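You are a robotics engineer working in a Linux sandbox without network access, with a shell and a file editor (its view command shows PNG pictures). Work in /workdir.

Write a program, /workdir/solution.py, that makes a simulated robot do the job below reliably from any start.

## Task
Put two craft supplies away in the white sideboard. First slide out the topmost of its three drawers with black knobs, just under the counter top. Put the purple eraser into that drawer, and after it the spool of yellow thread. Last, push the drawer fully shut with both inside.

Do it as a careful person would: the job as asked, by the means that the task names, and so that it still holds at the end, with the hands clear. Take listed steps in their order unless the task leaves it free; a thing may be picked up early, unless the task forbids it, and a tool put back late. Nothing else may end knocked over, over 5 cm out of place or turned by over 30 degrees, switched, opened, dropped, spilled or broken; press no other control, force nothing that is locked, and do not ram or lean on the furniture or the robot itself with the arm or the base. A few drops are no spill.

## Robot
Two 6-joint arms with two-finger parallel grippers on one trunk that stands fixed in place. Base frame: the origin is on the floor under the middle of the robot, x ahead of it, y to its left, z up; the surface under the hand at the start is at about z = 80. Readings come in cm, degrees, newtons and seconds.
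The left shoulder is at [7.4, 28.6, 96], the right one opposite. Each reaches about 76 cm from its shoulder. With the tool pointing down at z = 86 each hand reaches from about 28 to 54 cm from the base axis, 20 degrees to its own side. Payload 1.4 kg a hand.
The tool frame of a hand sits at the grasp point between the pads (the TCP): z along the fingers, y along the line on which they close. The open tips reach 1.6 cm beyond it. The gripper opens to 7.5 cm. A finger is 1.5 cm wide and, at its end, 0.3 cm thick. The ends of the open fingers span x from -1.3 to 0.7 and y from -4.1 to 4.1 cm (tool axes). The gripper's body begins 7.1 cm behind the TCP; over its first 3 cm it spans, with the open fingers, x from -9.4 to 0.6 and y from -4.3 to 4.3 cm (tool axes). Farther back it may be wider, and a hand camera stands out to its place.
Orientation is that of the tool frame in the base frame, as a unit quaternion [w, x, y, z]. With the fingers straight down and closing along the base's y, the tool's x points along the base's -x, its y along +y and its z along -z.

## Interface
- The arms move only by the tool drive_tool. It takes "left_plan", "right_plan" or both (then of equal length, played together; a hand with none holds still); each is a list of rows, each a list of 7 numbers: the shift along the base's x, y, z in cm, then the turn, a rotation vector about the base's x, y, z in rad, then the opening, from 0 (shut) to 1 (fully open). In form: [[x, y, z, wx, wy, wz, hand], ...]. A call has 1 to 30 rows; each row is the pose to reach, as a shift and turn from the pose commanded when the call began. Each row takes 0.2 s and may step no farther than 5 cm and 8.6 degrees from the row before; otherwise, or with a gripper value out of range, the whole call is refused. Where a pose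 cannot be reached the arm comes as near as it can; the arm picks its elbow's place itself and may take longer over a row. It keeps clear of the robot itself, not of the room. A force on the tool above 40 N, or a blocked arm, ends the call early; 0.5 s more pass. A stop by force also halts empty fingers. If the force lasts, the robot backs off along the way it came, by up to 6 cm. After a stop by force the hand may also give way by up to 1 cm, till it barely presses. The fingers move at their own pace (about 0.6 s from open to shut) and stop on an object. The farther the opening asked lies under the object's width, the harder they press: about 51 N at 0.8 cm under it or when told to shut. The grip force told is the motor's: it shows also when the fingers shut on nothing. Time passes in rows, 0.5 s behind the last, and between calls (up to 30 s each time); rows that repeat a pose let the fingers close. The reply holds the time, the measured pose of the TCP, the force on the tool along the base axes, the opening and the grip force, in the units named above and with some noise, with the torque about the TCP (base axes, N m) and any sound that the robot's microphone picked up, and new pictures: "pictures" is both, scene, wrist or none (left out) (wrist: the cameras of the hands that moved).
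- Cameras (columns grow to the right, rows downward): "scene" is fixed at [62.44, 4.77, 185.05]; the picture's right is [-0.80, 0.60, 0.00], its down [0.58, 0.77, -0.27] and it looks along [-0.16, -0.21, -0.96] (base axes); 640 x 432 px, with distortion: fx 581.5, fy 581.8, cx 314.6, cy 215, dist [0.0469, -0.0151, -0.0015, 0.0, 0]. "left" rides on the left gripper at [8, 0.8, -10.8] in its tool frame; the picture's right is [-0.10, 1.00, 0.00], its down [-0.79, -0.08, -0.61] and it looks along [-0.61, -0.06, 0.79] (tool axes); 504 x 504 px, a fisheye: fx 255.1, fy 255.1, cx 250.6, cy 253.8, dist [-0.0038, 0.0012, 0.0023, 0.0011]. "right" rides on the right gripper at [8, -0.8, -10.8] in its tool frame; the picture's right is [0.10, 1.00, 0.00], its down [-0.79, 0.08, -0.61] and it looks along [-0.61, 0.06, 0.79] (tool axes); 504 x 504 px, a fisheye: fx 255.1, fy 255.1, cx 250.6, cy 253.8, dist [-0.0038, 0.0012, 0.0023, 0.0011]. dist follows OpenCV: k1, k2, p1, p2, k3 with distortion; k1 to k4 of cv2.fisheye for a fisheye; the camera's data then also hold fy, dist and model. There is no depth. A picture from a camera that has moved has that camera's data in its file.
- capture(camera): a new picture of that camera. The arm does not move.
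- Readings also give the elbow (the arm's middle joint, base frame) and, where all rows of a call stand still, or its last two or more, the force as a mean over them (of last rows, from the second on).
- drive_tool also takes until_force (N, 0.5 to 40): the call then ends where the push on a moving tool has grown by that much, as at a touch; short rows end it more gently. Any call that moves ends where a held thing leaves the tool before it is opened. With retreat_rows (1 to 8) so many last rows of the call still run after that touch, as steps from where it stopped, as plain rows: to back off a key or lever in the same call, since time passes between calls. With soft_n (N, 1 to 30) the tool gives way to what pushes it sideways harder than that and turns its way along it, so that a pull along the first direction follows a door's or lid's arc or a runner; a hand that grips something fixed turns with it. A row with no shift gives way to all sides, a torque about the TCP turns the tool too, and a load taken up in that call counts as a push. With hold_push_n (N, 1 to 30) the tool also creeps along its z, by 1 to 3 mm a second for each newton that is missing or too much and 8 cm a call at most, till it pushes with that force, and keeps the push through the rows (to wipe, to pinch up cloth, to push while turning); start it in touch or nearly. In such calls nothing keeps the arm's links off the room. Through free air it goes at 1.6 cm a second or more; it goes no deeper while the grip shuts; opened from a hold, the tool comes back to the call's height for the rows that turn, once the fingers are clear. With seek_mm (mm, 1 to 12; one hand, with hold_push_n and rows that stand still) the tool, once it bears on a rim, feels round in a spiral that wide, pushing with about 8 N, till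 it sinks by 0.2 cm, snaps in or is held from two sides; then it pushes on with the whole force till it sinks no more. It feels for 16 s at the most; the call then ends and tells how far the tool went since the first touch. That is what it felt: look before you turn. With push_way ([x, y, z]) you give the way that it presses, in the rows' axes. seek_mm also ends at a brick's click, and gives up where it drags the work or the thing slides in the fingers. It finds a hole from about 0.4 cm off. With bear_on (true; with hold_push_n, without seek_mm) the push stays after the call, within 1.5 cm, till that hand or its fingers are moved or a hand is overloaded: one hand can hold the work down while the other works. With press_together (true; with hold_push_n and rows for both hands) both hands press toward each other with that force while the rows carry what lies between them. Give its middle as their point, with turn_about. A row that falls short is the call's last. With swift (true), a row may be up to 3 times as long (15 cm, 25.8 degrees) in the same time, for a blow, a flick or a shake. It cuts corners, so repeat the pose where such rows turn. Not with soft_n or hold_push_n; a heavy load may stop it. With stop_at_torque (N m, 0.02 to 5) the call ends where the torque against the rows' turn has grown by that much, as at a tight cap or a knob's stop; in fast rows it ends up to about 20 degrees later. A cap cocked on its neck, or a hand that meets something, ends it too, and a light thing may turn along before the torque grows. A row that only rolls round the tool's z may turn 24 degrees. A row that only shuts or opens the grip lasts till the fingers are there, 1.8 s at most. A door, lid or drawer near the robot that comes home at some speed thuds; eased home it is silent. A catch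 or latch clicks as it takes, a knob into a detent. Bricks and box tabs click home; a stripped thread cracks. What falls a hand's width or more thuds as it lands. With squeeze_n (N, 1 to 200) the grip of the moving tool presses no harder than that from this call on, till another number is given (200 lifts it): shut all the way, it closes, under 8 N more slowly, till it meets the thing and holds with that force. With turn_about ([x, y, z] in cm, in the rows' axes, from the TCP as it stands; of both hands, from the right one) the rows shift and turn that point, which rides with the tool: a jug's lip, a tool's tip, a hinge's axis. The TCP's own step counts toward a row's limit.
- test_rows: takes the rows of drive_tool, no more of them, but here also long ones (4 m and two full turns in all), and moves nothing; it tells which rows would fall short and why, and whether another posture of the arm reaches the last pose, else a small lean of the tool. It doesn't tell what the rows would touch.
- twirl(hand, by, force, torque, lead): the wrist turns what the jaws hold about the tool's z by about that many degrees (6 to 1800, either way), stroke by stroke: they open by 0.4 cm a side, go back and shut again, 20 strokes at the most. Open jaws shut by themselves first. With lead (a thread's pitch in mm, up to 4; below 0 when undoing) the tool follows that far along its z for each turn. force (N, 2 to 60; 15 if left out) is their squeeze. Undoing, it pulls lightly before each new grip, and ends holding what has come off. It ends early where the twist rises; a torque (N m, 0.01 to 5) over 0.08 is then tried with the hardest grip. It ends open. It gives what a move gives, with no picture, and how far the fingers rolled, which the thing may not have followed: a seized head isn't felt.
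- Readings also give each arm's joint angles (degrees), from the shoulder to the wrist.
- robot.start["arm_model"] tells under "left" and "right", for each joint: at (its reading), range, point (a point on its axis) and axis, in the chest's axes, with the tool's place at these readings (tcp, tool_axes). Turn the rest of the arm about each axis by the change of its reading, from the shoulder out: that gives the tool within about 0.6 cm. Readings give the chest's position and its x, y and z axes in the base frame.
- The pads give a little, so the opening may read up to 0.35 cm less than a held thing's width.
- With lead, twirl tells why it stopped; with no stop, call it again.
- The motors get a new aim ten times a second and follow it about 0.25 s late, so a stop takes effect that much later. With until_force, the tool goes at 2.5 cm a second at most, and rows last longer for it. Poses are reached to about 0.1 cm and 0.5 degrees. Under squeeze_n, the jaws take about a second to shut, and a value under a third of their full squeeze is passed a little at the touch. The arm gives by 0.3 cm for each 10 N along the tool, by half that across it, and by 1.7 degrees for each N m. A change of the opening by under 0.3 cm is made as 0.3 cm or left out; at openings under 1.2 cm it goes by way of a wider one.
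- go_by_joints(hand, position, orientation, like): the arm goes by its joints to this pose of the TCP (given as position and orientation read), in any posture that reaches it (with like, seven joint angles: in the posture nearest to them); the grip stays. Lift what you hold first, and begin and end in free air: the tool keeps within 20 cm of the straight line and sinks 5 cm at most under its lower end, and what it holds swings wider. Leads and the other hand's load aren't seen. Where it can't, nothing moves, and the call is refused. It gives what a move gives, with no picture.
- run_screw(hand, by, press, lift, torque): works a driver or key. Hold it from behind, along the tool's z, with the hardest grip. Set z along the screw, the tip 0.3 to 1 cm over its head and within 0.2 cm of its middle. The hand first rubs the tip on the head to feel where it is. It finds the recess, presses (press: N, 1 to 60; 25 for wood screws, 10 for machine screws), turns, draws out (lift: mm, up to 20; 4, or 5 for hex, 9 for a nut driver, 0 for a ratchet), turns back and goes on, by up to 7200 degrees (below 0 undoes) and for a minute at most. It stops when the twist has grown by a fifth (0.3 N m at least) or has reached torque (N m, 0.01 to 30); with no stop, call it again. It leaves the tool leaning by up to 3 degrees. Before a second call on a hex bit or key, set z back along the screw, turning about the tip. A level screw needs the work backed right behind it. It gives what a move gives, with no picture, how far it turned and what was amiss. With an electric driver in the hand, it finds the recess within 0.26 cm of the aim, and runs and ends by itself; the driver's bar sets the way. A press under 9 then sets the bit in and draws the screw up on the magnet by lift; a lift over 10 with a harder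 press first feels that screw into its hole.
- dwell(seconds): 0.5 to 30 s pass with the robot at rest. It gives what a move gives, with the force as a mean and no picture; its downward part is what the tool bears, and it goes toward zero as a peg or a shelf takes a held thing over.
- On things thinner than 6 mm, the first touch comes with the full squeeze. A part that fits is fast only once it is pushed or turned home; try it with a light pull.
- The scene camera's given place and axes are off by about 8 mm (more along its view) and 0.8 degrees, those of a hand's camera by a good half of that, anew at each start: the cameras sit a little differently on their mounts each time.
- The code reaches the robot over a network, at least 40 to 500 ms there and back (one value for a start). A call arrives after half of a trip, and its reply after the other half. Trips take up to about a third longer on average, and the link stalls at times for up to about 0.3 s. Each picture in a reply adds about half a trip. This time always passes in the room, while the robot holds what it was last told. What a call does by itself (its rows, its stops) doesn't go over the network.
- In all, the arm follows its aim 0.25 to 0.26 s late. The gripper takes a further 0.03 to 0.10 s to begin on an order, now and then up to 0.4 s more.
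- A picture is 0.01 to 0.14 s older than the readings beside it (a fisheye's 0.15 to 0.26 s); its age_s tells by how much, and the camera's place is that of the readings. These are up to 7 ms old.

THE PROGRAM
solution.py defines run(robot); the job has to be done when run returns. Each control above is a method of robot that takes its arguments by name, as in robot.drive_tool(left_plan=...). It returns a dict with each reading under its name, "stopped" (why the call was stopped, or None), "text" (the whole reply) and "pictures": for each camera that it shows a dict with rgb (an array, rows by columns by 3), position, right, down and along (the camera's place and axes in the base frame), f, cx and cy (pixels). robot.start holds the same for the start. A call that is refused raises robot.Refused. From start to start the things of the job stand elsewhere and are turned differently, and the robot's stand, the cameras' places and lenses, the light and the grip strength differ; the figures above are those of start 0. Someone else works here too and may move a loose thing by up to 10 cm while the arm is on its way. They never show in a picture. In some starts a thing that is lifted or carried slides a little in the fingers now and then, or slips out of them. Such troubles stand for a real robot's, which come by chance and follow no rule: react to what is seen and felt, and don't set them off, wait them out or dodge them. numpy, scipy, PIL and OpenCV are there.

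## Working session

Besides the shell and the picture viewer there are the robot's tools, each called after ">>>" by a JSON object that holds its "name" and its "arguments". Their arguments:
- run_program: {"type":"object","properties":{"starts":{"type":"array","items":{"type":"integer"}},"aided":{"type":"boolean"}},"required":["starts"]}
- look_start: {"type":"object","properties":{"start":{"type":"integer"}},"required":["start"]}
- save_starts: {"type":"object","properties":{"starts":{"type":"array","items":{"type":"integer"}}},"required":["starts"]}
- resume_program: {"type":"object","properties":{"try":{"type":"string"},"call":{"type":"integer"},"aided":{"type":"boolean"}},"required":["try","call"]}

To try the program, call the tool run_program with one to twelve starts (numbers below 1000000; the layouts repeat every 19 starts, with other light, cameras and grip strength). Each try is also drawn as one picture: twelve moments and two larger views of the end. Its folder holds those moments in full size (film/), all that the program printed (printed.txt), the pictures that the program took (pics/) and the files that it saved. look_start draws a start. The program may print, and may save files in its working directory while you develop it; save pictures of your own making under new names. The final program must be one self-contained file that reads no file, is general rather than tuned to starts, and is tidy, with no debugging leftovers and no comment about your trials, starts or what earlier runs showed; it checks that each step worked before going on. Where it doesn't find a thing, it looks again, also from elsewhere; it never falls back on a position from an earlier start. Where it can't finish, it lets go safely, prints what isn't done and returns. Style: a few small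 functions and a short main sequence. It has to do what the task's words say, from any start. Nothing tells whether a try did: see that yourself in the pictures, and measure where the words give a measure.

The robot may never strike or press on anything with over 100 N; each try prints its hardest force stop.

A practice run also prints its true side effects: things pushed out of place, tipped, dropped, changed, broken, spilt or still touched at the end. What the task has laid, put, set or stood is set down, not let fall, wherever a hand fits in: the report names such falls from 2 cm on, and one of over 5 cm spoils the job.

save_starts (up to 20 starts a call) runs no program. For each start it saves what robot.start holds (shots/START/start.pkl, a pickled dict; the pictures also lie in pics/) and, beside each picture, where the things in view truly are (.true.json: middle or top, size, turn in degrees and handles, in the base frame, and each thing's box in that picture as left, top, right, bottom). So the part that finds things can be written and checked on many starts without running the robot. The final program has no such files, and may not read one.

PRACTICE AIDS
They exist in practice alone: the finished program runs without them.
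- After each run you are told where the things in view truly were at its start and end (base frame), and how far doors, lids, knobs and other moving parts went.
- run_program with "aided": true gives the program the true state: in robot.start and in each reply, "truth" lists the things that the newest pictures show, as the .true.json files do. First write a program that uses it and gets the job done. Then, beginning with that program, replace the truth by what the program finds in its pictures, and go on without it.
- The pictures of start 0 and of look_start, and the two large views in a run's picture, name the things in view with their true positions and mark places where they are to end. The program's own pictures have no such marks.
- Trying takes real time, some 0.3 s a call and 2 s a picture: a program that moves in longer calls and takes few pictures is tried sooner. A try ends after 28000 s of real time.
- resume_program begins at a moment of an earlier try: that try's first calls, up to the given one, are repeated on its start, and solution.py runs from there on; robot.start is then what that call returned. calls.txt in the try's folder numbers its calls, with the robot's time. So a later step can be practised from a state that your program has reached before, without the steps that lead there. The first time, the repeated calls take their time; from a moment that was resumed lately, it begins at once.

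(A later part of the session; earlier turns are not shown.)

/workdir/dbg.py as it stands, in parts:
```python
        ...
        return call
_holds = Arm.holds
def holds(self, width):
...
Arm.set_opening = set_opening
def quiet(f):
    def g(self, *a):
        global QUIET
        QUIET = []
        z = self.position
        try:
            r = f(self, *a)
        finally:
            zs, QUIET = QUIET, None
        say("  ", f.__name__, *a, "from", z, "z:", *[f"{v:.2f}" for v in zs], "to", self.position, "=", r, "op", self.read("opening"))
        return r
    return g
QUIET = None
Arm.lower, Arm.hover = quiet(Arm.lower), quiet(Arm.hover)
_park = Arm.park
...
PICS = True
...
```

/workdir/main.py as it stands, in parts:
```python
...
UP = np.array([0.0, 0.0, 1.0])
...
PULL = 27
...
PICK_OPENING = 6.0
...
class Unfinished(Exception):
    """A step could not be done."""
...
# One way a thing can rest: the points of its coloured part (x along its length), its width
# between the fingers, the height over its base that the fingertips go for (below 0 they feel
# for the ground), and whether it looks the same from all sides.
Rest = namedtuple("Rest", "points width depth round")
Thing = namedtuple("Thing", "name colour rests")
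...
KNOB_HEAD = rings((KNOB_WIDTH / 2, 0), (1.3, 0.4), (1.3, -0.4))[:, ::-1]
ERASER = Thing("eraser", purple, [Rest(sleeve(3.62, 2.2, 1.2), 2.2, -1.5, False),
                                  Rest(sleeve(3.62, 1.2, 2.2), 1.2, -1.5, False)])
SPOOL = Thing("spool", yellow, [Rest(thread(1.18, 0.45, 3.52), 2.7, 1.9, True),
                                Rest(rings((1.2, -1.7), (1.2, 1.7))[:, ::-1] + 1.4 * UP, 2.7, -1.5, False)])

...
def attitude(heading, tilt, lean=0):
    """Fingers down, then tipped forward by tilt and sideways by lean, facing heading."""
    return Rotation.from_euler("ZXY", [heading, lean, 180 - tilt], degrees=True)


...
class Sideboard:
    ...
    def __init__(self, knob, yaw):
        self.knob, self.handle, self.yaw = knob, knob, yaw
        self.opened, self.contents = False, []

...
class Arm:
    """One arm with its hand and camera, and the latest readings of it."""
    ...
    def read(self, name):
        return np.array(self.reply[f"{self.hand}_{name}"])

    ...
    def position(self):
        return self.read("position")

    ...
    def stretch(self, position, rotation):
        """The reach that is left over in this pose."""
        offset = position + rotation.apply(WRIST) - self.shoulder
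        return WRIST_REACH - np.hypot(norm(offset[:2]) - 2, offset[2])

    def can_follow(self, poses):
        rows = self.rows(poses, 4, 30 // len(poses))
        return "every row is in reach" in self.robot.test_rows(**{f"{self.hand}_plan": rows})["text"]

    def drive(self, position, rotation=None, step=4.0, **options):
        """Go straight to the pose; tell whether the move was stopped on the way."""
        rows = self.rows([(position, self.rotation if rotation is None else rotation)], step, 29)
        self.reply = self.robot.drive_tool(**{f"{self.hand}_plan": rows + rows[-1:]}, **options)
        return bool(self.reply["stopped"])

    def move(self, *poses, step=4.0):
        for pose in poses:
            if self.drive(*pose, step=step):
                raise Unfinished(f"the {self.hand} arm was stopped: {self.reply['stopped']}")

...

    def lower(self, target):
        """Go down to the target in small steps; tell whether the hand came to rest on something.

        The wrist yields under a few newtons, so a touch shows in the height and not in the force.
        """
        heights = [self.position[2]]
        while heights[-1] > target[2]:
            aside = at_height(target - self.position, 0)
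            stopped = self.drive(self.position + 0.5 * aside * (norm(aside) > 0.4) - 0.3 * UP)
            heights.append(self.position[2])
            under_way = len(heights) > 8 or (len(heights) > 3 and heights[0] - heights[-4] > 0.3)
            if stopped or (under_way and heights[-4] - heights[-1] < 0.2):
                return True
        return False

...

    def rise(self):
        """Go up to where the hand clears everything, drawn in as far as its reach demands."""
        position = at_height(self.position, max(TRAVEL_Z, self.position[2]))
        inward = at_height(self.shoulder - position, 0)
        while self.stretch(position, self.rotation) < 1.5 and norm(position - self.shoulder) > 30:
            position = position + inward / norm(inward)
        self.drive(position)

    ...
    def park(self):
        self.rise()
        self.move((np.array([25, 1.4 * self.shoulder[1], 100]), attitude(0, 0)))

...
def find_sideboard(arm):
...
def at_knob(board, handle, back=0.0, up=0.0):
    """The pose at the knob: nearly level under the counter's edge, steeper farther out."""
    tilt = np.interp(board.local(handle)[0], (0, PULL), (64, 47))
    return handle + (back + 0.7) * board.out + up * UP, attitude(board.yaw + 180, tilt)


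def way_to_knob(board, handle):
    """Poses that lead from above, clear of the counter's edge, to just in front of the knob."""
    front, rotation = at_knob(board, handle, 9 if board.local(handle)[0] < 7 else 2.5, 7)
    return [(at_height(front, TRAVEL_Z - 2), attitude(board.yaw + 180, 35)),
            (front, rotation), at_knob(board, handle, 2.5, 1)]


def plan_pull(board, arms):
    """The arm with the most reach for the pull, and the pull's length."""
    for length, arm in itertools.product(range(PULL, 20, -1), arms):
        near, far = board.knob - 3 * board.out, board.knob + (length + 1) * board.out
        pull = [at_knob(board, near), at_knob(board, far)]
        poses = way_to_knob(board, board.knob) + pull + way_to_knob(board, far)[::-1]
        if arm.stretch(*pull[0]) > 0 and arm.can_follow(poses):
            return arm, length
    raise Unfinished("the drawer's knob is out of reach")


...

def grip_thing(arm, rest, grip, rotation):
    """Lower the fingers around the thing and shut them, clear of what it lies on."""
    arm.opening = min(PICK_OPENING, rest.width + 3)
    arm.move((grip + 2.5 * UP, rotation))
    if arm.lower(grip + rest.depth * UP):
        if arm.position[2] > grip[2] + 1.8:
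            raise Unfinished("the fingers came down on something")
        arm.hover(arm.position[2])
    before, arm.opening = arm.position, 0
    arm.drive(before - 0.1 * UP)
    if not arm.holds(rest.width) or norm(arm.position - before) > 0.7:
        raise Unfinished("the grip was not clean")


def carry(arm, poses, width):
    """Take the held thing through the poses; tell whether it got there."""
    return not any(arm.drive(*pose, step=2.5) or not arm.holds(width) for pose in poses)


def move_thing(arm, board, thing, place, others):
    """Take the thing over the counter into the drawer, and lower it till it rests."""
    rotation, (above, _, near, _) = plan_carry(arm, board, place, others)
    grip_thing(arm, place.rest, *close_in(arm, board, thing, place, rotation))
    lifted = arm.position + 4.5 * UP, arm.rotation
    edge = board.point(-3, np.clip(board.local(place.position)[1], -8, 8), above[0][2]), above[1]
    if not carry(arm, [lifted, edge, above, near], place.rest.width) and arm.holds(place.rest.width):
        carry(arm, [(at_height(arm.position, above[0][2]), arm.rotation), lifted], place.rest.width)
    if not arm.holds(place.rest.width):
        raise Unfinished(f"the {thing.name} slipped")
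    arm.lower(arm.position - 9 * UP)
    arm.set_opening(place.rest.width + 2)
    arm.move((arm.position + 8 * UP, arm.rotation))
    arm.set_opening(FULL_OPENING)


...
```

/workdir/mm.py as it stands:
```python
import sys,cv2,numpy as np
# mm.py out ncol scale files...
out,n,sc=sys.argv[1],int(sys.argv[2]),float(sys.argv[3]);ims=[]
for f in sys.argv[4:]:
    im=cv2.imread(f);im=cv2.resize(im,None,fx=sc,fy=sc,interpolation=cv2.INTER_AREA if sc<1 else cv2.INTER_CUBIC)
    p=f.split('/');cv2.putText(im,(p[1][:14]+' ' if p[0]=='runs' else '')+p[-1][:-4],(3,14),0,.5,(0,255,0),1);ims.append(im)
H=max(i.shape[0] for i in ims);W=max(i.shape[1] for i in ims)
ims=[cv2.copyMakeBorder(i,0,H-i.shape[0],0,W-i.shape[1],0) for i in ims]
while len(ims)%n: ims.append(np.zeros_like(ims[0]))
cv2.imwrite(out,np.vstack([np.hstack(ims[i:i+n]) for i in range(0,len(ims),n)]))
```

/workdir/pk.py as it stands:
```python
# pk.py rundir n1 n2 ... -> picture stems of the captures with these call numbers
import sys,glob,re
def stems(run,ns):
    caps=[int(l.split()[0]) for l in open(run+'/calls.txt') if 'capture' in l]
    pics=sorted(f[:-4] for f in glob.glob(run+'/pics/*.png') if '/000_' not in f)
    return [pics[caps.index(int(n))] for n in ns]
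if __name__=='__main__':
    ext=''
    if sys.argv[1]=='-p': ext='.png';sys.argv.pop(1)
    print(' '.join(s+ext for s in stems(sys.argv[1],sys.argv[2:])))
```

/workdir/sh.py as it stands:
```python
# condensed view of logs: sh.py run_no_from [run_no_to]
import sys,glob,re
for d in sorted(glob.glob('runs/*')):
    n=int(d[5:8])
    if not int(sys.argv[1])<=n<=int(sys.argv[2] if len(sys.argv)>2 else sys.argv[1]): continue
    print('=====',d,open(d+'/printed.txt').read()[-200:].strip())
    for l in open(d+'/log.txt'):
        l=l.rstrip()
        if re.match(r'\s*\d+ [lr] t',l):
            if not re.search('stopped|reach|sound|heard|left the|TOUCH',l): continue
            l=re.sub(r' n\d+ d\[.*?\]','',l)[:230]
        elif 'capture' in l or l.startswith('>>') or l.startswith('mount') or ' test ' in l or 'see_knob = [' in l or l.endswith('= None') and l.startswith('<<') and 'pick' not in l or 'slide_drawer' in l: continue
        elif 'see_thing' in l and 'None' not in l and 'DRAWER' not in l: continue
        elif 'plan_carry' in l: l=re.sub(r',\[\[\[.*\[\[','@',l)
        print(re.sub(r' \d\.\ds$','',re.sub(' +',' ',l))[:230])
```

```bash
cd /workdir && python sh.py 13
```

```text
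===== runs/013_start1 
 see_sideboard = B([ 51.78 -15.45 66. ] h[ 51.78 -15.45 66. ] y138.0 p0.00)
 plan_pull = [left,22]
 25 l t30.1 -> [33.31, -1.09, 67.71] F[8.4, -0.4, -5.6] op3.39/51 {'soft_n': 6} left hand out of reach, approached as far as the arm can: row 23 (row 23: the arm would meet the robot's body; short by 0.2 cm and 0.0 degrees)
 27 l t32.9 -> [31.53, -0.61, 67.06] F[0.6, 0.0, -4.9] op7.49/0 left hand out of reach, approached as far as the arm can: row 1 (row 1: the arm would meet the robot's body; short by 2.0 cm and 2.0 degrees)
 plan_carry = [R(h94 t20 l0)@ 41.52 -12.18 59.34],R(h45 t20 l0)]]]
<< close_in = [[ 47.72 -25.75 81.43],R(h90 t20 l0)]
 lower [ 47.72 -25.75 79.93] from [ 47.63 -25.69 83.78] z: 83.63 83.34 83.04 82.71 82.46 82.08 81.84 81.72 81.71 81.70 to [ 47.81 -25.63 81.7 ] = True op 5.21
 hover 81.7 from [ 47.81 -25.63 81.7 ] z: 81.70 81.71 81.72 81.72 81.73 81.74 81.77 81.79 81.79 82.13 to [ 47.49 -25.71 82.13] = None op 5.21
<< carry = True
 lower [ 41.37 -12.13 54.1 ] from [ 41.37 -12.13 63.1 ] z: 62.83 62.54 62.24 61.84 61.61 61.26 60.98 60.65 60.37 60.08 59.82 59.62 59.63 59.62 59.60 to [ 41.83 -11.98 59.6 ] = True op 2.06
 see_thing eraser = P([ 42.25 -11.48 56.71] y46 w2.2 DRAWER)
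 see_thing spool = None
 see_thing eraser = P([ 41.5 -11.99 57.23] y43 w2.2 DRAWER)
 plan_carry = [R(h-1 t27 l0)@45.74 -7.99 59.34],R(h45 t27 l0)]]]
<< close_in = [[ 61.17 -30.33 81.32],R(h-1 t27 l0)]
 lower [ 61.17 -30.33 83.22] from [ 61.53 -30.17 84.3 ] z: 83.92 83.38 82.23 to [ 61.24 -30.27 82.23] = False op 5.67
<< carry = True
 lower [45.8 -7.7 54.13] from [45.8 -7.7 63.13] z: 62.70 62.46 62.16 61.76 61.48 61.29 60.94 60.67 60.33 59.98 59.65 59.58 59.55 59.55 to [46.45 -7.4 59.55] = True op 2.52
 see_thing spool = P([46.88 -6.7 56.53] y48 w2.7r DRAWER)
 see_thing eraser = P([ 41.84 -11.6 57.25] y45 w2.2 DRAWER)
136 l t197.4 -> [31.51, 0.93, 69.11] F[-0.8, 0.6, 3.5] op7.49/0 left hand out of reach, approached as far as the arm can: row 5 (row 5: the arm would meet the robot's body; short by 0.6 cm and 0.0 degrees)
142 l t211.0 -> [47.89, -15.18, 68.18] F[0.7, -1.0, 0.2] op3.39/51 {'until_force': 12} TOUCH heard: click
===== runs/013_start18 
 see_sideboard = B([ 51.96 -29.36 66. ] h[ 51.96 -29.36 66. ] y137.6 p0.00)
 plan_pull = [right,25]
 plan_carry = [R(h14 t20 l0)@ 43.31 -22.5 59.34],R(h45 t20 l0)]]]
<< close_in = [[ 47.35 -39.16 81.9 ],R(h14 t20 l0)]
 lower [ 47.35 -39.16 80.4 ] from [ 47.28 -39.11 84.43] z: 84.11 83.88 83.54 83.21 82.93 82.68 82.25 81.94 81.71 81.66 81.66 81.61 to [ 47.82 -39.32 81.61] = True op 5.15
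 hover 81.61 from [ 47.82 -39.32 81.61] z: 81.62 81.64 81.66 81.67 81.68 81.69 81.72 81.77 81.77 81.86 81.87 81.97 82.15 to [ 46.36 -38.78 82.15] = None op 5.15
<< carry = True
 lower [ 43.2 -22.39 54.43] from [ 43.2 -22.39 63.43] z: 63.15 62.80 62.51 62.15 61.92 61.63 61.26 60.93 60.67 60.36 60.09 59.68 59.66 59.65 59.62 to [ 43.9 -22.31 59.62] = True op 2.09
 see_thing eraser = P([ 45.38 -21.02 57.37] y47 w2.2 DRAWER)
 see_thing spool = None
 see_thing eraser = P([ 45.16 -21.33 57.2 ] y46 w2.2 DRAWER)
 plan_carry = [R(h-18 t33 l-0)@ 50.33 -15.5 59.32],R(h45 t33 l0)]]]
<< close_in = [[ 57.58 -46.8 81.56],R(h-18 t33 l-0)]
 lower [ 57.58 -46.8 83.46] from [ 57.94 -47.09 84.44] z: 84.11 83.96 83.87 83.39 to [ 57.79 -46.77 83.39] = False op 5.69
<< carry = True
 lower [ 50.31 -15.31 53.86] from [ 50.31 -15.31 62.86] z: 62.62 62.38 62.02 61.70 61.42 61.11 60.88 60.87 60.84 60.85 to [ 51.13 -15.15 60.85] = True op 2.61
 see_thing spool = P([ 51.49 -14.91 56.92] y43 w2.7r DRAWER)
 see_thing eraser = P([ 45.67 -20.8 57.11] y46 w2.2 DRAWER)
139 r t210.3 -> [49.66, -28.5, 65.46] F[-0.7, -0.2, 1.5] op3.37/51 {'until_force': 12} TOUCH heard: click
===== runs/013_start5 
 see_sideboard = B([61.91 -3.88 66. ] h[61.91 -3.88 66. ] y136.2 p0.00)
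 plan_pull = [left,27]
 plan_carry = [R(h38 t39 l0)@54.93 3.58 59.28],R(h44 t39 l0)]]]
<< close_in = [[ 63.41 -17.84 81.89],R(h36 t39 l0)]
 lower [ 63.41 -17.84 80.39] from [ 63.83 -17.88 84.86] z: 84.44 84.28 83.74 83.49 82.60 82.47 82.46 82.44 to [ 64.29 -17.65 82.44] = True op 5.2
 hover 82.44 from [ 64.29 -17.65 82.44] z: 82.45 82.47 82.47 82.48 82.49 82.50 82.49 82.54 82.59 82.58 82.61 82.60 82.63 82.80 82.94 to [ 62.29 -17.95 82.94] = None op 5.2
<< carry = True
 lower [55.21 3.74 53.72] from [55.21 3.74 62.72] z: 62.53 62.04 61.82 61.61 61.31 61.11 60.82 60.78 60.81 60.76 to [55.78 3.94 60.76] = True op 2.08
 see_thing eraser = P([57.93 5.59 57.74] y45 w2.2 DRAWER)
 see_thing spool = None
 see_thing eraser = P([56.11 1.87 57.17] y44 w2.2 DRAWER)
 plan_carry = [R(h15 t27 l0)@52.1 0.86 59.34],R(h44 t27 l0)]]]
<< close_in = [[ 57.07 -15.72 81.77],R(h15 t27 l0)]
 lower [ 57.07 -15.72 83.67] from [ 57.2 -15.51 84.02] z: 83.91 83.95 83.35 to [ 57.13 -15.54 83.35] = False op 5.67
<< carry = True
 lower [52.04 0.77 53.62] from [52.04 0.77 62.62] z: 62.44 62.13 61.77 61.51 61.16 61.11 61.01 61.02 to [52.59 1.18 61.02] = True op 2.55
 see_thing spool = P([53.71 1.53 56.67] y44 w2.7r DRAWER)
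 see_thing eraser = None
124 l t170.6 -> [60.19, -4.35, 65.49] F[-1.3, 0.6, 1.1] op3.4/60 {'until_force': 12} TOUCH heard: click
```

```bash
cd /workdir && grep -n -A28 ">> close_in" runs/013_start5/log.txt | head -34 | cut -c1-200; python mm.py tmp/a.png 3 0.7 runs/013_start5/film/0[3-8]*.png
```

```text
41:>> close_in right B([60.44 -4.49 65.78] h[43.05 13.57 65.24] y133.9 p25.07) eraser P([ 63.76 -17.57  80.11] y38 w2.2) R(h38 t39 l0)
42- 28 r t42.0 n5 d[ 9.44 -0.05 -1.27] -> [58.7, -21.37, 93.33] F[-5.4, 0.1, -0.9] op7.5/0  
43- 29 capture right er[63.6, -17.5, 80.6]y35.0 th[56.4, -15.7, 82.2]y121.0
44-   see_thing eraser = P([ 63.82 -18.51  80.32] y38 w2.2) 0.1s
45- 30 r t43.8 n3 d[ 2.34  0.7  -3.94] -> [61.09, -20.97, 89.34] F[-6.8, -0.6, -0.7] op7.5/0  
46- 31 capture right er[63.6, -17.5, 80.6]y35.0 th[56.4, -15.7, 82.2]y121.0
47-   see_thing eraser = P([ 63.7  -17.94  80.06] y37 w2.2) 0.1s
48- 32 r t45.6 n3 d[ 2.31  2.81 -4.1 ] -> [62.93, -18.09, 85.46] F[-7.4, -1.1, 0.1] op7.5/0  
49- 33 capture right er[63.6, -17.5, 80.6]y35.0 th[56.4, -15.7, 82.2]y121.0
50-   see_thing eraser = P([ 63.71 -17.62  80.2 ] y36 w2.2) 0.1s
51-<< close_in = [[ 63.41 -17.84  81.89],R(h36 t39 l0)]
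52->> grip_thing right [2.2,-1.5,False] [ 63.41 -17.84  81.89] R(h36 t39 l0)
53- 34 r t47.1 n2 d[ 0.48  0.25 -1.07] -> [63.83, -17.88, 84.86] F[-2.1, -0.3, 1.6] op5.2/0  
54-   lower [ 63.41 -17.84  80.39] from [ 63.83 -17.88  84.86] z: 84.44 84.28 83.74 83.49 82.60 82.47 82.46 82.44 to [ 64.29 -17.65  82.44] = True op 5.2
55-   hover 82.44 from [ 64.29 -17.65  82.44] z: 82.45 82.47 82.47 82.48 82.49 82.50 82.49 82.54 82.59 82.58 82.61 82.60 82.63 82.80 82.94 to [ 62.29 -17.95  82.94] = None op 5.2
56- 58 r t77.2 n2 d[ 0.   0.  -0.1] -> [62.27, -17.95, 83.1] F[2.6, -0.6, 0.9] op2.08/60  
57- 59 capture right er[63.7, -17.1, 80.7]y33.0 th[56.7, -16.1, 82.2]y121.0
58-<< grip_thing = None
59->> carry right [[[ 57.71 -11.28  87.  ],R(h44 t39 l0)],[[54.93  3.58 87.  ],R(h44 t39 l0)],[[54.93  3.58 62.78],R(h44 t39 l0)]] 2.2
60- 60 r t78.9 n3 d[0.  0.  4.5] -> [62.33, -17.98, 87.38] F[0.9, -0.6, -2.5] op2.08/60  
61- 61 r t80.6 n5 d[-4.62  6.7  -0.38] -> [57.75, -11.26, 87.43] F[8.0, 2.9, 0.3] op2.08/60  
62- 62 r t82.9 n8 d[-2.82 14.84 -0.43] -> [54.65, 3.6, 88.14] F[-5.1, -3.5, -0.7] op2.08/60  
63- 63 r t86.1 n12 d[  0.28  -0.02 -25.36] -> [55.21, 3.74, 62.72] F[-5.0, -3.0, 2.3] op2.08/60  
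64-<< carry = True
65-   lower [55.21  3.74 53.72] from [55.21  3.74 62.72] z: 62.53 62.04 61.82 61.61 61.31 61.11 60.82 60.78 60.81 60.76 to [55.78  3.94 60.76] = True op 2.08
66- 74 capture right er[57.0, 4.5, 58.2]y41.0 th[56.7, -16.1, 82.2]y121.0
67- 75 r t99.1 n2 d[0. 0. 0.] -> [55.79, 3.95, 60.78] F[-1.2, -0.9, 2.9] op4.17/0  
68- 76 r t100.7 n4 d[0. 0. 8.] -> [55.27, 3.63, 67.07] F[5.5, 2.4, -2.3] op4.17/0  
69- 77 r t102.0 n2 d[0. 0. 0.] -> [54.82, 3.32, 66.6] F[1.4, 1.1, -2.5] op7.47/0  
--
81:>> close_in right B([60.44 -4.49 65.78] h[43.05 13.57 65.24] y133.9 p25.07) spool P([ 57.57 -16.11  79.77] y23 w2.7r) R(h15 t27 l0)
82- 84 r t109.5 n3 d[ 3.49  3.82 -1.12] -> [52.35, -17.5, 94.29] F[-6.1, -2.2, -0.7] op7.47/0  
83- 85 capture right er[57.0, 4.5, 58.1]y41.0 th[56.7, -16.1, 82.2]y121.0
84-   see_thing spool = P([ 57.71 -15.94  79.84] y18 w2.7r) 0.0s
```

View /workdir/tmp/a.png

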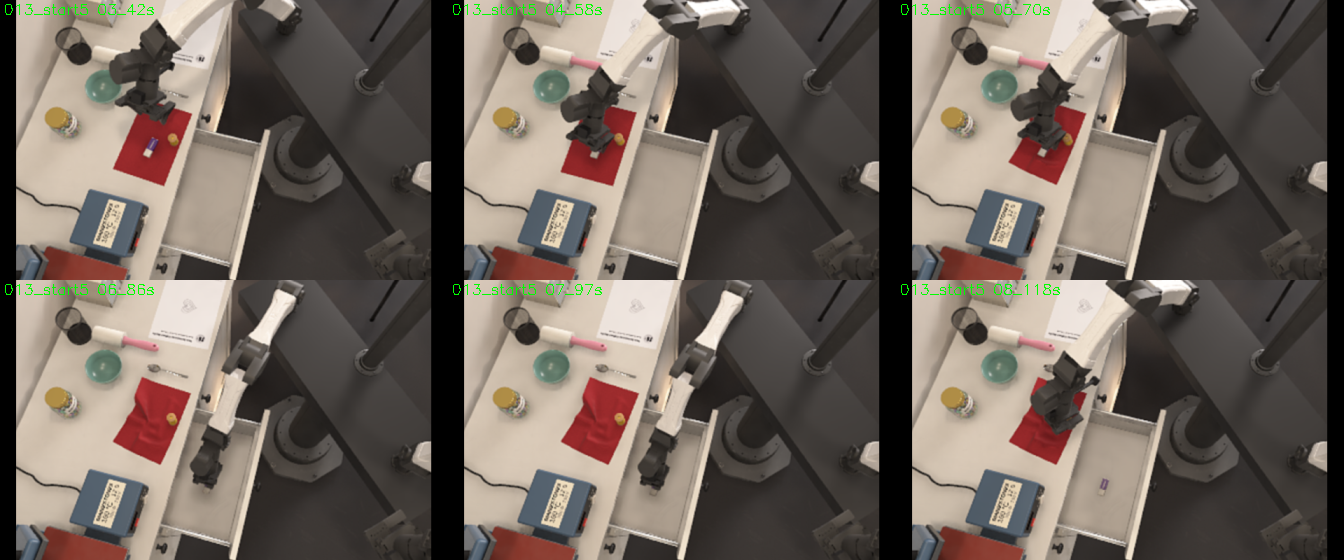

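```bash
cd /workdir && python mm.py tmp/a.png 3 0.9 $(python pk.py -p runs/013_start5 33 59) $(python pk.py -p runs/013_start18 $(grep -A1 "op2.0" runs/013_start18/log.txt | grep capture | head -1 | awk '{print $1}')); grep -A2 hover runs/013_start18/log.txt runs/013_start1/log.txt | cut -c1-200
```

```text
runs/013_start18/log.txt:   hover 81.61 from [ 47.82 -39.32  81.61] z: 81.62 81.64 81.66 81.67 81.68 81.69 81.72 81.77 81.77 81.86 81.87 81.97 82.15 to [ 46.36 -38.78  82.15] = None op 5.15
runs/013_start18/log.txt- 62 r t87.1 n2 d[ 0.   0.  -0.1] -> [46.31, -38.82, 82.24] F[-1.1, -0.5, 1.2] op2.11/51  
runs/013_start18/log.txt- 63 capture right er[49.3, -38.1, 80.7]y16.0 th[57.6, -46.9, 82.2]y94.0
--
runs/013_start1/log.txt:   hover 81.7 from [ 47.81 -25.63  81.7 ] z: 81.70 81.71 81.72 81.72 81.73 81.74 81.77 81.79 81.79 82.13 to [ 47.49 -25.71  82.13] = None op 5.21
runs/013_start1/log.txt- 65 r t87.8 n2 d[ 0.   0.  -0.1] -> [47.6, -25.71, 82.2] F[-3.2, -0.3, 0.4] op2.06/50  
runs/013_start1/log.txt- 66 capture right er[47.7, -24.2, 80.7]y92.0 th[61.4, -30.6, 82.2]y176.0
```

View /workdir/tmp/a.png

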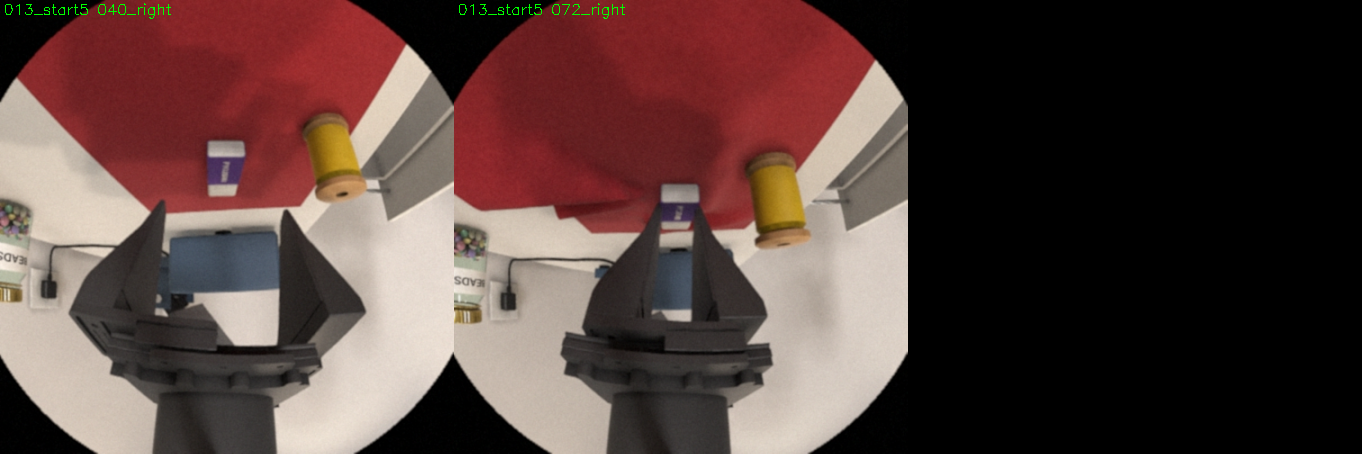

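```bash
cd /workdir && cp main.py tmp/main_v3.py && python - <<'E'
s=open('main.py').read()
a=s.index('    def lower(self, target):')
b=s.index('    def rise(self):')
s=s[:a]+'''    def lower(self, z):
        """Go down to the height in small steps; tell whether the hand came to rest on something.

        The wrist yields under a few newtons, so a touch shows in the height and not in the force.
        """
        heights = [self.position[2]]
        while heights[-1] > z + 0.08:
            stopped = self.drive(self.position - np.clip(heights[-1] - z, 0.2, 0.3) * UP)
            heights.append(self.position[2])
            under_way = len(heights) > 8 or (len(heights) > 3 and heights[0] - heights[-4] > 0.3)
            if stopped or (under_way and heights[-4] - heights[-1] < 0.2):
                return True
        return False

    def set_opening(self, opening, squeeze=200):
        self.opening = opening
        self.drive(self.position, squeeze_n=squeeze)

    def holds(self, width):
        return self.opening == 0 and abs(self.read("opening") - width) < 0.6

'''+s[b:]
a=s.index('def grip_thing(')
b=s.index('def carry(')
s=s[:a]+'''def grip_thing(arm, rest, grip, rotation):
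    """Feel down for the thing with light grips, then take it a little lower.

    Fingers that shut while they touch the cloth would pinch it up, so they stay above it.
    """
    arm.opening = PICK_OPENING
    arm.move((grip + (rest.grip_height + 1) * UP, rotation), step=1.0)
    z = grip[2] + rest.grip_height
    while z > grip[2] - 0.5 and not arm.lower(z):
        arm.set_opening(0, squeeze=8)
        if arm.holds(rest.width):
            arm.set_opening(arm.read("opening") + 0.9)
            arm.lower(arm.position[2] - 0.35)
            arm.set_opening(0)
            break
        arm.set_opening(PICK_OPENING)
        z = arm.position[2] - 0.35
    if not arm.holds(rest.width):
        raise Unfinished("the fingers did not get hold of it")


'''+s[b:]
s=s.replace('arm.lower(arm.position - 9 * UP)','arm.lower(arm.position[2] - 9)')
s=s.replace('''# between the fingers, the height over its base that the fingertips go for (below 0 they feel
# for the ground), and whether it looks the same from all sides.
Rest = namedtuple("Rest", "points width depth round")''','''# between the fingers, the height of the fingertips at which they first feel for it, and whether
# it looks the same from all sides.
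Rest = namedtuple("Rest", "points width grip_height round")''')
s=s.replace('2.2, -1.5, False','2.2, 1.5, False').replace('1.2, -1.5, False','1.2, 1.6, False').replace('2.7, 1.9, True','2.7, 2.3, True').replace('2.7, -1.5, False','2.7, 1.4, False')
s=s.replace('''    return handle + (back + 0.7) * board.out + up * UP, attitude(board.yaw + 180, tilt)
''','''    roll = Rotation.from_rotvec(board.roll * board.out, degrees=True)
    return handle + (back + 0.7) * board.out + up * UP, roll * attitude(board.yaw + 180, tilt)
''')
s=s.replace('self.opened, self.contents = False, []','self.roll, self.opened, self.contents = 0, False, []')
open('main.py','w').write(s)
d=open('dbg.py').read()
d=d.replace('Arm.lower, Arm.hover = quiet(Arm.lower), quiet(Arm.hover)','Arm.lower = quiet(Arm.lower)')
a=d.index('_holds = Arm.holds');b=d.index('def quiet(f)')
d=d[:a]+'''_carry = carry
def carry(arm, poses, width):
    if PICS:
        arm.robot.capture(camera=arm.hand)
    return _carry(arm, poses, width)
'''+d[b:]
open('dbg.py','w').write(d)
E
cat main.py > solution.py; cat >> solution.py <<'E'
def run(robot):
    left, right = Arm(robot, "left"), Arm(robot, "right")
    right.park()
    board = find_sideboard(left)
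    print(board.knob, board.yaw)
    for arm in (left, right):
        for board.roll in (0, -15, -30, 15):
            got = None
            for length in (31, 28, 25, 22):
                near, far = board.knob - 3 * board.out, board.knob + length * board.out
                pull = [at_knob(board, near), at_knob(board, far)]
                poses = way_to_knob(board, board.knob) + pull + way_to_knob(board, far)[::-1]
                if arm.can_follow(poses):
                    got = length
                    break
            print(arm.hand, board.roll, got, round(arm.stretch(*pull[0]), 1), end="; ")
E
```

```text
(no output)
```

>>> {"name": "run_program", "arguments": {"starts": [1,18], "aided": true}}

```text
start 1: the program ran to its end; ended at 21 s after 36 calls; force stops 0; side effects: none; picture: runs/014_start1/film.png
truly, at the start (base frame, cm): top sideboard drawer middle [63.4, -28.0, 62.7], slid to 0.0 (shut 0.0, open 40.8); eraser middle [48.0, -24.3, 80.6], turned 91.0 degrees; thread spool middle [61.4, -30.6, 82.2], turned 176.0 degrees; teaspoon middle [39.6, -42.4, 80.7], turned -45.0 degrees; red patch middle [51.3, -30.1, 80.0], its own corners [[55.1, -15.4, 80.0], [36.3, -31.8, 80.0], [47.4, -44.7, 80.0], [66.3, -28.3, 80.0]], 100% lying open; bead bowl middle [56.6, -52.3, 82.6], turned -135.0 degrees; heart pattern middle [21.6, -61.2, 80.0], its own corners [[24.0, -43.1, 80.0], [3.8, -64.9, 80.0], [19.1, -79.2, 80.0], [39.4, -57.5, 80.0]], 100% lying open; lint roller middle [46.3, -58.3, 82.6], turned -45.0 degrees; press dial middle [63.7, -8.6, 85.0], turned to 0.0 degrees (shut 0.0, open 270.0); lid middle [72.1, -46.7, 90.4], turned -135.0 degrees; press power key middle [68.8, -4.4, 83.2], slid to -0.0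 (shut 0.0, open 0.2); bead jar middle [72.1, -46.7, 85.4], turned -135.0 degrees
truly, at the end (base frame, cm): top sideboard drawer middle [63.4, -28.0, 62.7], slid to 0.0 (shut 0.0, open 40.8); eraser middle [48.0, -24.3, 80.6], turned 91.0 degrees; thread spool middle [61.4, -30.6, 82.2], turned 176.0 degrees; teaspoon middle [39.6, -42.4, 80.7], turned -45.0 degrees; heart pattern middle [21.6, -61.2, 80.0], its own corners [[24.0, -43.1, 80.0], [3.8, -64.9, 80.0], [19.1, -79.2, 80.0], [39.4, -57.5, 80.0]], 100% lying open; lint roller middle [46.3, -58.3, 82.6], turned -45.0 degrees; red patch middle [51.3, -30.1, 80.0], its own corners [[55.1, -15.4, 80.0], [36.3, -31.8, 80.0], [47.4, -44.7, 80.0], [66.3, -28.3, 80.0]], 100% lying open; bead bowl middle [56.6, -52.3, 82.6], turned -135.0 degrees; press dial middle [63.7, -8.6, 85.0], turned to 0.0 degrees (shut 0.0, open 270.0); press power key middle [68.8, -4.4, 83.2], slid to -0.0 (shut 0.0, open 0.2); button middle [44.8, -78.6, 87.2], turned -135.0 degrees; button middle [41.9, -81.4, 87.2], turned -95.0 degrees; pot lid middle [44.3, -79.3, 83.0], turned -135.0 degrees
truly, parts that move: top sideboard drawer slides from 0 (shut) to 408 (open) mm: 0 at the start, 0 to 0 on the way, 0 at the end; press dial turns from 0 (shut) to 270 (open) degrees: 0 at the start, 0 to 0 on the way, 0 at the end; press power key slides from 0 (shut) to 2 (open) mm: -0 at the start, -0 to -0 on the way, -0 at the end
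[ 51.80005145 -15.37418214  66.        ] 137.90847837072795
left 0 22 3.2; left -15 None 2.7; left -30 None 1.6; left 15 25 3.2; right 0 None 8.0; right -15 None 11.2; right -30 None 13.7; right 15 None 4.3;

start 18: the program ran to its end; ended at 17 s after 34 calls; force stops 0; side effects: none; picture: runs/014_start18/film.png
truly, at the start (base frame, cm): top sideboard drawer middle [63.4, -42.1, 62.7], slid to 0.0 (shut 0.0, open 40.8); eraser middle [49.1, -38.8, 80.6], turned 14.0 degrees; thread spool middle [57.8, -47.0, 82.2], turned 94.0 degrees; red patch middle [51.3, -44.2, 80.0], its own corners [[55.1, -29.6, 80.0], [36.3, -46.0, 80.0], [47.4, -58.8, 80.0], [66.3, -42.4, 80.0]], 100% lying open; teaspoon middle [39.6, -56.6, 80.7], turned -45.0 degrees; press dial middle [63.7, -22.7, 85.0], turned to 0.0 degrees (shut 0.0, open 270.0); bead bowl middle [56.6, -66.5, 82.6], turned -135.0 degrees; heart pattern middle [21.6, -75.3, 80.0], its own corners [[24.0, -57.3, 80.0], [3.8, -79.0, 80.0], [19.1, -93.3, 80.0], [39.4, -71.6, 80.0]], 100% lying open; lint roller middle [46.3, -72.5, 82.6], turned -45.0 degrees
truly, at the end (base frame, cm): top sideboard drawer middle [63.4, -42.1, 62.7], slid to 0.0 (shut 0.0, open 40.8); eraser middle [49.1, -38.8, 80.6], turned 14.0 degrees; thread spool middle [57.8, -47.0, 82.2], turned 94.0 degrees; teaspoon middle [39.6, -56.6, 80.7], turned -45.0 degrees; red patch middle [51.3, -44.2, 80.0], its own corners [[55.1, -29.6, 80.0], [36.3, -46.0, 80.0], [47.4, -58.8, 80.0], [66.3, -42.4, 80.0]], 100% lying open; heart pattern middle [21.6, -75.3, 80.0], its own corners [[24.0, -57.3, 80.0], [3.8, -79.0, 80.0], [19.1, -93.3, 80.0], [39.4, -71.6, 80.0]], 100% lying open; bead bowl middle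 [56.6, -66.5, 82.6], turned -135.0 degrees; lint roller middle [46.3, -72.5, 82.6], turned -45.0 degrees
truly, parts that move: top sideboard drawer slides from 0 (shut) to 408 (open) mm: 0 at the start, 0 to 0 on the way, 0 at the end; press dial turns from 0 (shut) to 270 (open) degrees: 0 at the start, 0 to 0 on the way, 0 at the end
[ 51.96406905 -29.36125737  66.        ] 137.6280326512857
left 0 None -7.2; left -15 None -8.2; left -30 None -9.7; left 15 None -6.6; right 0 25 14.2; right -15 25 16.9; right -30 None 18.7; right 15 25 10.9;
```

```bash
cd /workdir && python - <<'E'
s=open('main.py').read()
s=s.replace('''    """The arm with the most reach for the pull, and the pull's length."""
    for length, arm in itertools.product(range(PULL, 20, -1), arms):
''','''    """The arm with the most reach for the pull, and the pull's length; sets the hand's roll."""
    for length, arm, board.roll in itertools.product(range(PULL, 20, -2), arms, (0, 27)):
''')
open('main.py','w').write(s)
h=open('sh.py').read()
h=h.replace("if not re.search('stopped|reach|sound|heard|left the|TOUCH',l): continue","if not re.search(\"stopped|reach|sound|heard|left the|TOUCH|squeeze_n': 8\",l): continue")
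h=h.replace("elif 'see_thing' in l and 'None' not in l and 'DRAWER' not in l: continue","elif 'see_thing' in l or 'carry = True' in l or 'see_sideboard = B' in l: continue")
h=h.replace("l=re.sub(r' n\\d+ d\\[.*?\\]','',l)[:230]","l=re.sub(r' t[\\d.]+ n\\d+ d\\[.*?\\]| F\\[.*?\\]','',l)[:230]")
open('sh.py','w').write(h)
E
cat main.py dbg.py > solution.py
```

```text
(no output)
```

>>> {"name": "run_program", "arguments": {"starts": [1,5,2,3], "aided": true}}

```text
start 1: the program ran to its end; ended at 273 s after 163 calls; force stops 0; side effects: none; picture: runs/015_start1/film.png
truly, at the start (base frame, cm): top sideboard drawer middle [63.4, -28.0, 62.7], slid to 0.0 (shut 0.0, open 40.8); eraser middle [48.0, -24.3, 80.6], turned 91.0 degrees; thread spool middle [61.4, -30.6, 82.2], turned 176.0 degrees; teaspoon middle [39.6, -42.4, 80.7], turned -45.0 degrees; red patch middle [51.3, -30.1, 80.0], its own corners [[55.1, -15.4, 80.0], [36.3, -31.8, 80.0], [47.4, -44.7, 80.0], [66.3, -28.3, 80.0]], 100% lying open; bead bowl middle [56.6, -52.3, 82.6], turned -135.0 degrees; heart pattern middle [21.6, -61.2, 80.0], its own corners [[24.0, -43.1, 80.0], [3.8, -64.9, 80.0], [19.1, -79.2, 80.0], [39.4, -57.5, 80.0]], 100% lying open; lint roller middle [46.3, -58.3, 82.6], turned -45.0 degrees; press dial middle [63.7, -8.6, 85.0], turned to 0.0 degrees (shut 0.0, open 270.0); lid middle [72.1, -46.7, 90.4], turned -135.0 degrees; press power key middle [68.8, -4.4, 83.2], slid to -0.0 (shut 0.0, open 0.2); bead jar middle [72.1, -46.7, 85.4], turned -135.0 degrees
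truly, at the end (base frame, cm): top sideboard drawer middle [63.4, -28.0, 62.7], slid to 0.0 (shut 0.0, open 40.8); press dial middle [63.7, -8.6, 85.0], turned to 0.0 degrees (shut 0.0, open 270.0); teaspoon middle [39.6, -42.4, 80.7], turned -45.0 degrees; red patch middle [48.3, -30.2, 80.1], its own corners [[51.0, -15.5, 80.3], [33.5, -32.5, 80.0], [45.1, -44.9, 80.0], [63.1, -27.5, 80.0]], 100% lying open; press power key middle [68.8, -4.4, 83.2], slid to -0.0 (shut 0.0, open 0.2); heart pattern middle [21.6, -61.2, 80.0], its own corners [[24.0, -43.1, 80.0], [3.8, -64.9, 80.0], [19.1, -79.2, 80.0], [39.4, -57.5, 80.0]], 100% lying open; lint roller middle [46.3, -58.3, 82.6], turned -45.0 degrees; bead bowl middle [56.6, -52.3, 82.6], turned -135.0 degrees; button middle [44.8, -78.6, 87.2], turned -135.0 degrees; button middle [41.9, -81.4, 87.2], turned -95.0 degrees; heat press middle [88.9, -6.2, 86.7], turned -135.0 degrees
truly, parts that move: top sideboard drawer slides from 0 (shut) to 408 (open) mm: 0 at the start, 0 to 251.9 on the way, 0 at the end; press dial turns from 0 (shut) to 270 (open) degrees: 0 at the start, 0 to 0 on the way, 0 at the end; press power key slides from 0 (shut) to 2 (open) mm: -0 at the start, -0 to -0 on the way, -0 at the end; middle sideboard drawer slides from 0 (shut) to 408 (open) mm: 0 at the start, 0 to 0 on the way, 0 at the end
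stow: the fingers did not get hold of it

start 5: the program ran to its end; ended at 173 s after 118 calls; force stops 0; side effects: none; picture: runs/015_start5/film.png
truly, at the start (base frame, cm): top sideboard drawer middle [74.0, -17.4, 62.7], slid to 0.0 (shut 0.0, open 40.8); eraser middle [63.6, -17.5, 80.6], turned 35.0 degrees; thread spool middle [56.4, -15.7, 82.2], turned 121.0 degrees; teaspoon middle [50.2, -31.8, 80.7], turned -45.0 degrees; heart pattern middle [32.2, -50.6, 80.0], its own corners [[34.6, -32.5, 80.0], [14.4, -54.3, 80.0], [29.7, -68.6, 80.0], [50.0, -46.9, 80.0]], 100% lying open; red patch middle [61.9, -19.4, 80.0], its own corners [[65.7, -4.8, 80.0], [46.9, -21.2, 80.0], [58.0, -34.1, 80.0], [76.9, -17.7, 80.0]], 100% lying open; lint roller middle [56.9, -47.7, 82.6], turned -45.0 degrees; bead bowl middle [67.2, -41.7, 82.6], turned -135.0 degrees
truly, at the end (base frame, cm): top sideboard drawer middle [74.0, -17.4, 62.7], slid to -0.0 (shut 0.0, open 40.8); press dial middle [74.3, 2.0, 85.0], turned to 0.0 degrees (shut 0.0, open 270.0); heart pattern middle [32.2, -50.6, 80.0], its own corners [[34.6, -32.5, 80.0], [14.4, -54.3, 80.0], [29.7, -68.6, 80.0], [50.0, -46.9, 80.0]], 100% lying open; red patch middle [61.9, -19.5, 80.0], its own corners [[65.8, -4.9, 80.0], [46.9, -21.2, 80.0], [58.0, -34.1, 80.0], [76.9, -17.7, 80.0]], 100% lying open; press power key middle [79.4, 6.2, 83.2], slid to -0.0 (shut 0.0, open 0.2); teaspoon middle [50.2, -31.8, 80.7], turned -45.0 degrees; lint roller middle [56.9, -47.7, 82.6], turned -45.0 degrees; thread spool middle [48.0, -75.0, 89.2], turned -135.0 degrees; heat press middle [99.5, 4.4, 86.7], turned -135.0 degrees; small buttons drawer middle [56.0, -71.4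, 88.5], slid to 0.0 (shut 0.0, open 9.0)
truly, parts that move: top sideboard drawer slides from 0 (shut) to 408 (open) mm: 0 at the start, 0 to 248.4 on the way, -0 at the end; small buttons drawer slides from 0 (shut) to 90 (open) mm: 0 at the start, 0 to 0 on the way, 0 at the end; press dial turns from 0 (shut) to 270 (open) degrees: 0 at the start, 0 to 0 on the way, 0 at the end; press power key slides from 0 (shut) to 2 (open) mm: -0 at the start, -0 to -0 on the way, -0 at the end; middle sideboard drawer slides from 0 (shut) to 408 (open) mm: 0 at the start, 0 to 0 on the way, 0 at the end

start 2: the program ran to its end; ended at 208 s after 161 calls; force stops 0; side effects: none; picture: runs/015_start2/film.png
truly, at the start (base frame, cm): top sideboard drawer middle [70.4, -20.9, 62.7], slid to 0.0 (shut 0.0, open 40.8); eraser middle [51.1, -22.7, 80.6], turned -166.0 degrees; thread spool middle [61.4, -17.5, 82.2], turned 144.0 degrees; heart pattern middle [28.6, -54.1, 80.0], its own corners [[31.1, -36.1, 80.0], [10.8, -57.8, 80.0], [26.2, -72.1, 80.0], [46.5, -50.4, 80.0]], 100% lying open; teaspoon middle [46.7, -35.3, 80.7], turned -45.0 degrees; thread spool middle [44.5, -78.6, 89.2], turned -135.0 degrees; lint roller middle [53.4, -51.3, 82.6], turned -45.0 degrees; pot lid middle [51.4, -72.2, 83.0], turned -135.0 degrees; small buttons drawer middle [52.5, -75.0, 88.5], slid to 0.0 (shut 0.0, open 9.0); small thread drawer middle [45.3, -82.2, 88.5], slid to 0.0 (shut 0.0, open 9.0); thread spool middle [43.9, -83.6, 89.2], turned -85.0 degrees; trimmings box middle [49.2, -78.8, 86.4], turned -135.0 degrees; small stones drawer middle [52.5, -75.0, 82.2], slid to 0.0 (shut 0.0, open 9.0); small spares drawer middle [45.3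, -82.2, 82.2], slid to 0.0 (shut 0.0, open 9.0); pot lid middle [53.5, -77.7, 83.0], turned -135.0 degrees; bead bowl middle [63.6, -45.2, 82.6], turned -135.0 degrees
truly, at the end (base frame, cm): top sideboard drawer middle [70.4, -20.9, 62.7], slid to 0.0 (shut 0.0, open 40.8); press dial middle [70.8, -1.5, 85.0], turned to 0.0 degrees (shut 0.0, open 270.0); heart pattern middle [28.6, -54.1, 80.0], its own corners [[31.1, -36.1, 80.0], [10.8, -57.8, 80.0], [26.2, -72.1, 80.0], [46.5, -50.4, 80.0]], 100% lying open; red patch middle [58.4, -23.8, 80.0], its own corners [[61.0, -8.9, 80.0], [43.6, -26.9, 80.0], [55.8, -38.7, 80.0], [73.2, -20.7, 80.0]], 100% lying open; press power key middle [75.9, 2.6, 83.2], slid to -0.0 (shut 0.0, open 0.2); teaspoon middle [46.7, -35.3, 80.7], turned -45.0 degrees; lint roller middle [53.4, -51.3, 82.6], turned -45.0 degrees; button middle [49.0, -74.3, 87.2], turned -95.0 degrees; thread spool middle [44.5, -78.6, 89.2], turned -135.0 degrees; bead bowl middle [63.6, -45.2, 82.6], turned -135.0 degrees; pot lid middle [51.4, -72.2, 83.0], turned -135.0 degrees; heat press middle [96.0, 0.9, 86.7], turned -135.0 degrees; small buttons drawer middle [52.5, -75.0, 88.5], slid to 0.0 (shut 0.0, open 9.0)
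truly, parts that move: top sideboard drawer slides from 0 (shut) to 408 (open) mm: 0 at the start, 0 to 246.8 on the way, 0 at the end; small buttons drawer slides from 0 (shut) to 90 (open) mm: 0 at the start, 0 to 0 on the way, 0 at the end; small thread drawer slides from 0 (shut) to 90 (open) mm: 0 at the start, 0 to 0 on the way, 0 at the end; small stones drawer slides from 0 (shut) to 90 (open) mm: 0 at the start, 0 to 0 on the way, 0 at the end; small spares drawer slides from 0 (shut) to 90 (open) mm: 0 at the start, 0 to 0 on the way, 0 at the end; press dial turns from 0 (shut) to 270 (open) degrees: 0 at the start, 0 to 0 on the way, 0 at the end; press power key slides from 0 (shut) to 2 (open) mm: -0 at the start, -0 to -0 on the way, -0 at the end; middle sideboard drawer slides from 0 (shut) to 408 (open) mm: 0 at the start, 0 to 0 on the way, 0 at the end
stow: the fingers did not get hold of it

start 3: the program ran to its end; ended at 163 s after 128 calls; force stops 0; side effects: none; picture: runs/015_start3/film.png
truly, at the start (base frame, cm): top sideboard drawer middle [70.4, -20.9, 62.7], slid to 0.0 (shut 0.0, open 40.8); eraser middle [62.4, -30.3, 80.6], turned -32.0 degrees; thread spool middle [59.7, -18.8, 82.2], turned -151.0 degrees; teaspoon middle [46.7, -35.3, 80.7], turned -45.0 degrees; red patch middle [58.3, -23.0, 80.0], its own corners [[62.2, -8.4, 80.0], [43.3, -24.8, 80.0], [54.5, -37.6, 80.0], [73.4, -21.2, 80.0]], 100% lying open; heart pattern middle [28.6, -54.1, 80.0], its own corners [[31.1, -36.1, 80.0], [10.8, -57.8, 80.0], [26.2, -72.1, 80.0], [46.5, -50.4, 80.0]], 100% lying open; bead bowl middle [63.6, -45.2, 82.6], turned -135.0 degrees; lint roller middle [53.4, -51.3, 82.6], turned -45.0 degrees
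truly, at the end (base frame, cm): top sideboard drawer middle [70.4, -20.9, 62.7], slid to -0.0 (shut 0.0, open 40.8); press dial middle [70.8, -1.5, 85.0], turned to 0.0 degrees (shut 0.0, open 270.0); heart pattern middle [28.6, -54.1, 80.0], its own corners [[31.1, -36.1, 80.0], [10.8, -57.8, 80.0], [26.2, -72.1, 80.0], [46.5, -50.4, 80.0]], 100% lying open; red patch middle [58.3, -22.8, 80.0], its own corners [[62.1, -8.2, 80.0], [43.3, -24.6, 80.0], [54.5, -37.4, 80.0], [73.3, -20.9, 80.0]], 100% lying open; press power key middle [75.9, 2.6, 83.2], slid to -0.0 (shut 0.0, open 0.2); teaspoon middle [46.7, -35.3, 80.7], turned -45.0 degrees; lint roller middle [53.4, -51.3, 82.6], turned -45.0 degrees; button middle [51.8, -71.5, 87.2], turned -135.0 degrees; button middle [49.0, -74.3, 87.2], turned -95.0 degrees; thread spool middle [44.5, -78.6, 89.2], turned -135.0 degrees; bead bowl middle [63.6, -45.2, 82.6], turned -135.0 degrees; pot lid middle [51.4, -72.2, 83.0], turned -135.0 degrees; heat press middle [96.0, 0.9, 86.7], turned -135.0 degrees; small buttons drawer middle [52.5, -75.0, 88.5], slid to 0.0 (shut 0.0, open 9.0)
truly, parts that move: top sideboard drawer slides from 0 (shut) to 408 (open) mm: 0 at the start, 0 to 246 on the way, -0 at the end; small buttons drawer slides from 0 (shut) to 90 (open) mm: 0 at the start, 0 to 0 on the way, 0 at the end; press dial turns from 0 (shut) to 270 (open) degrees: 0 at the start, 0 to 0 on the way, 0 at the end; press power key slides from 0 (shut) to 2 (open) mm: -0 at the start, -0 to -0 on the way, -0 at the end; middle sideboard drawer slides from 0 (shut) to 408 (open) mm: 0 at the start, 0 to 0 on the way, 0 at the end; left sideboard door turns from 0 (shut) to 108 (open) degrees: 0 at the start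, 0 to 0 on the way, 0 at the end
```

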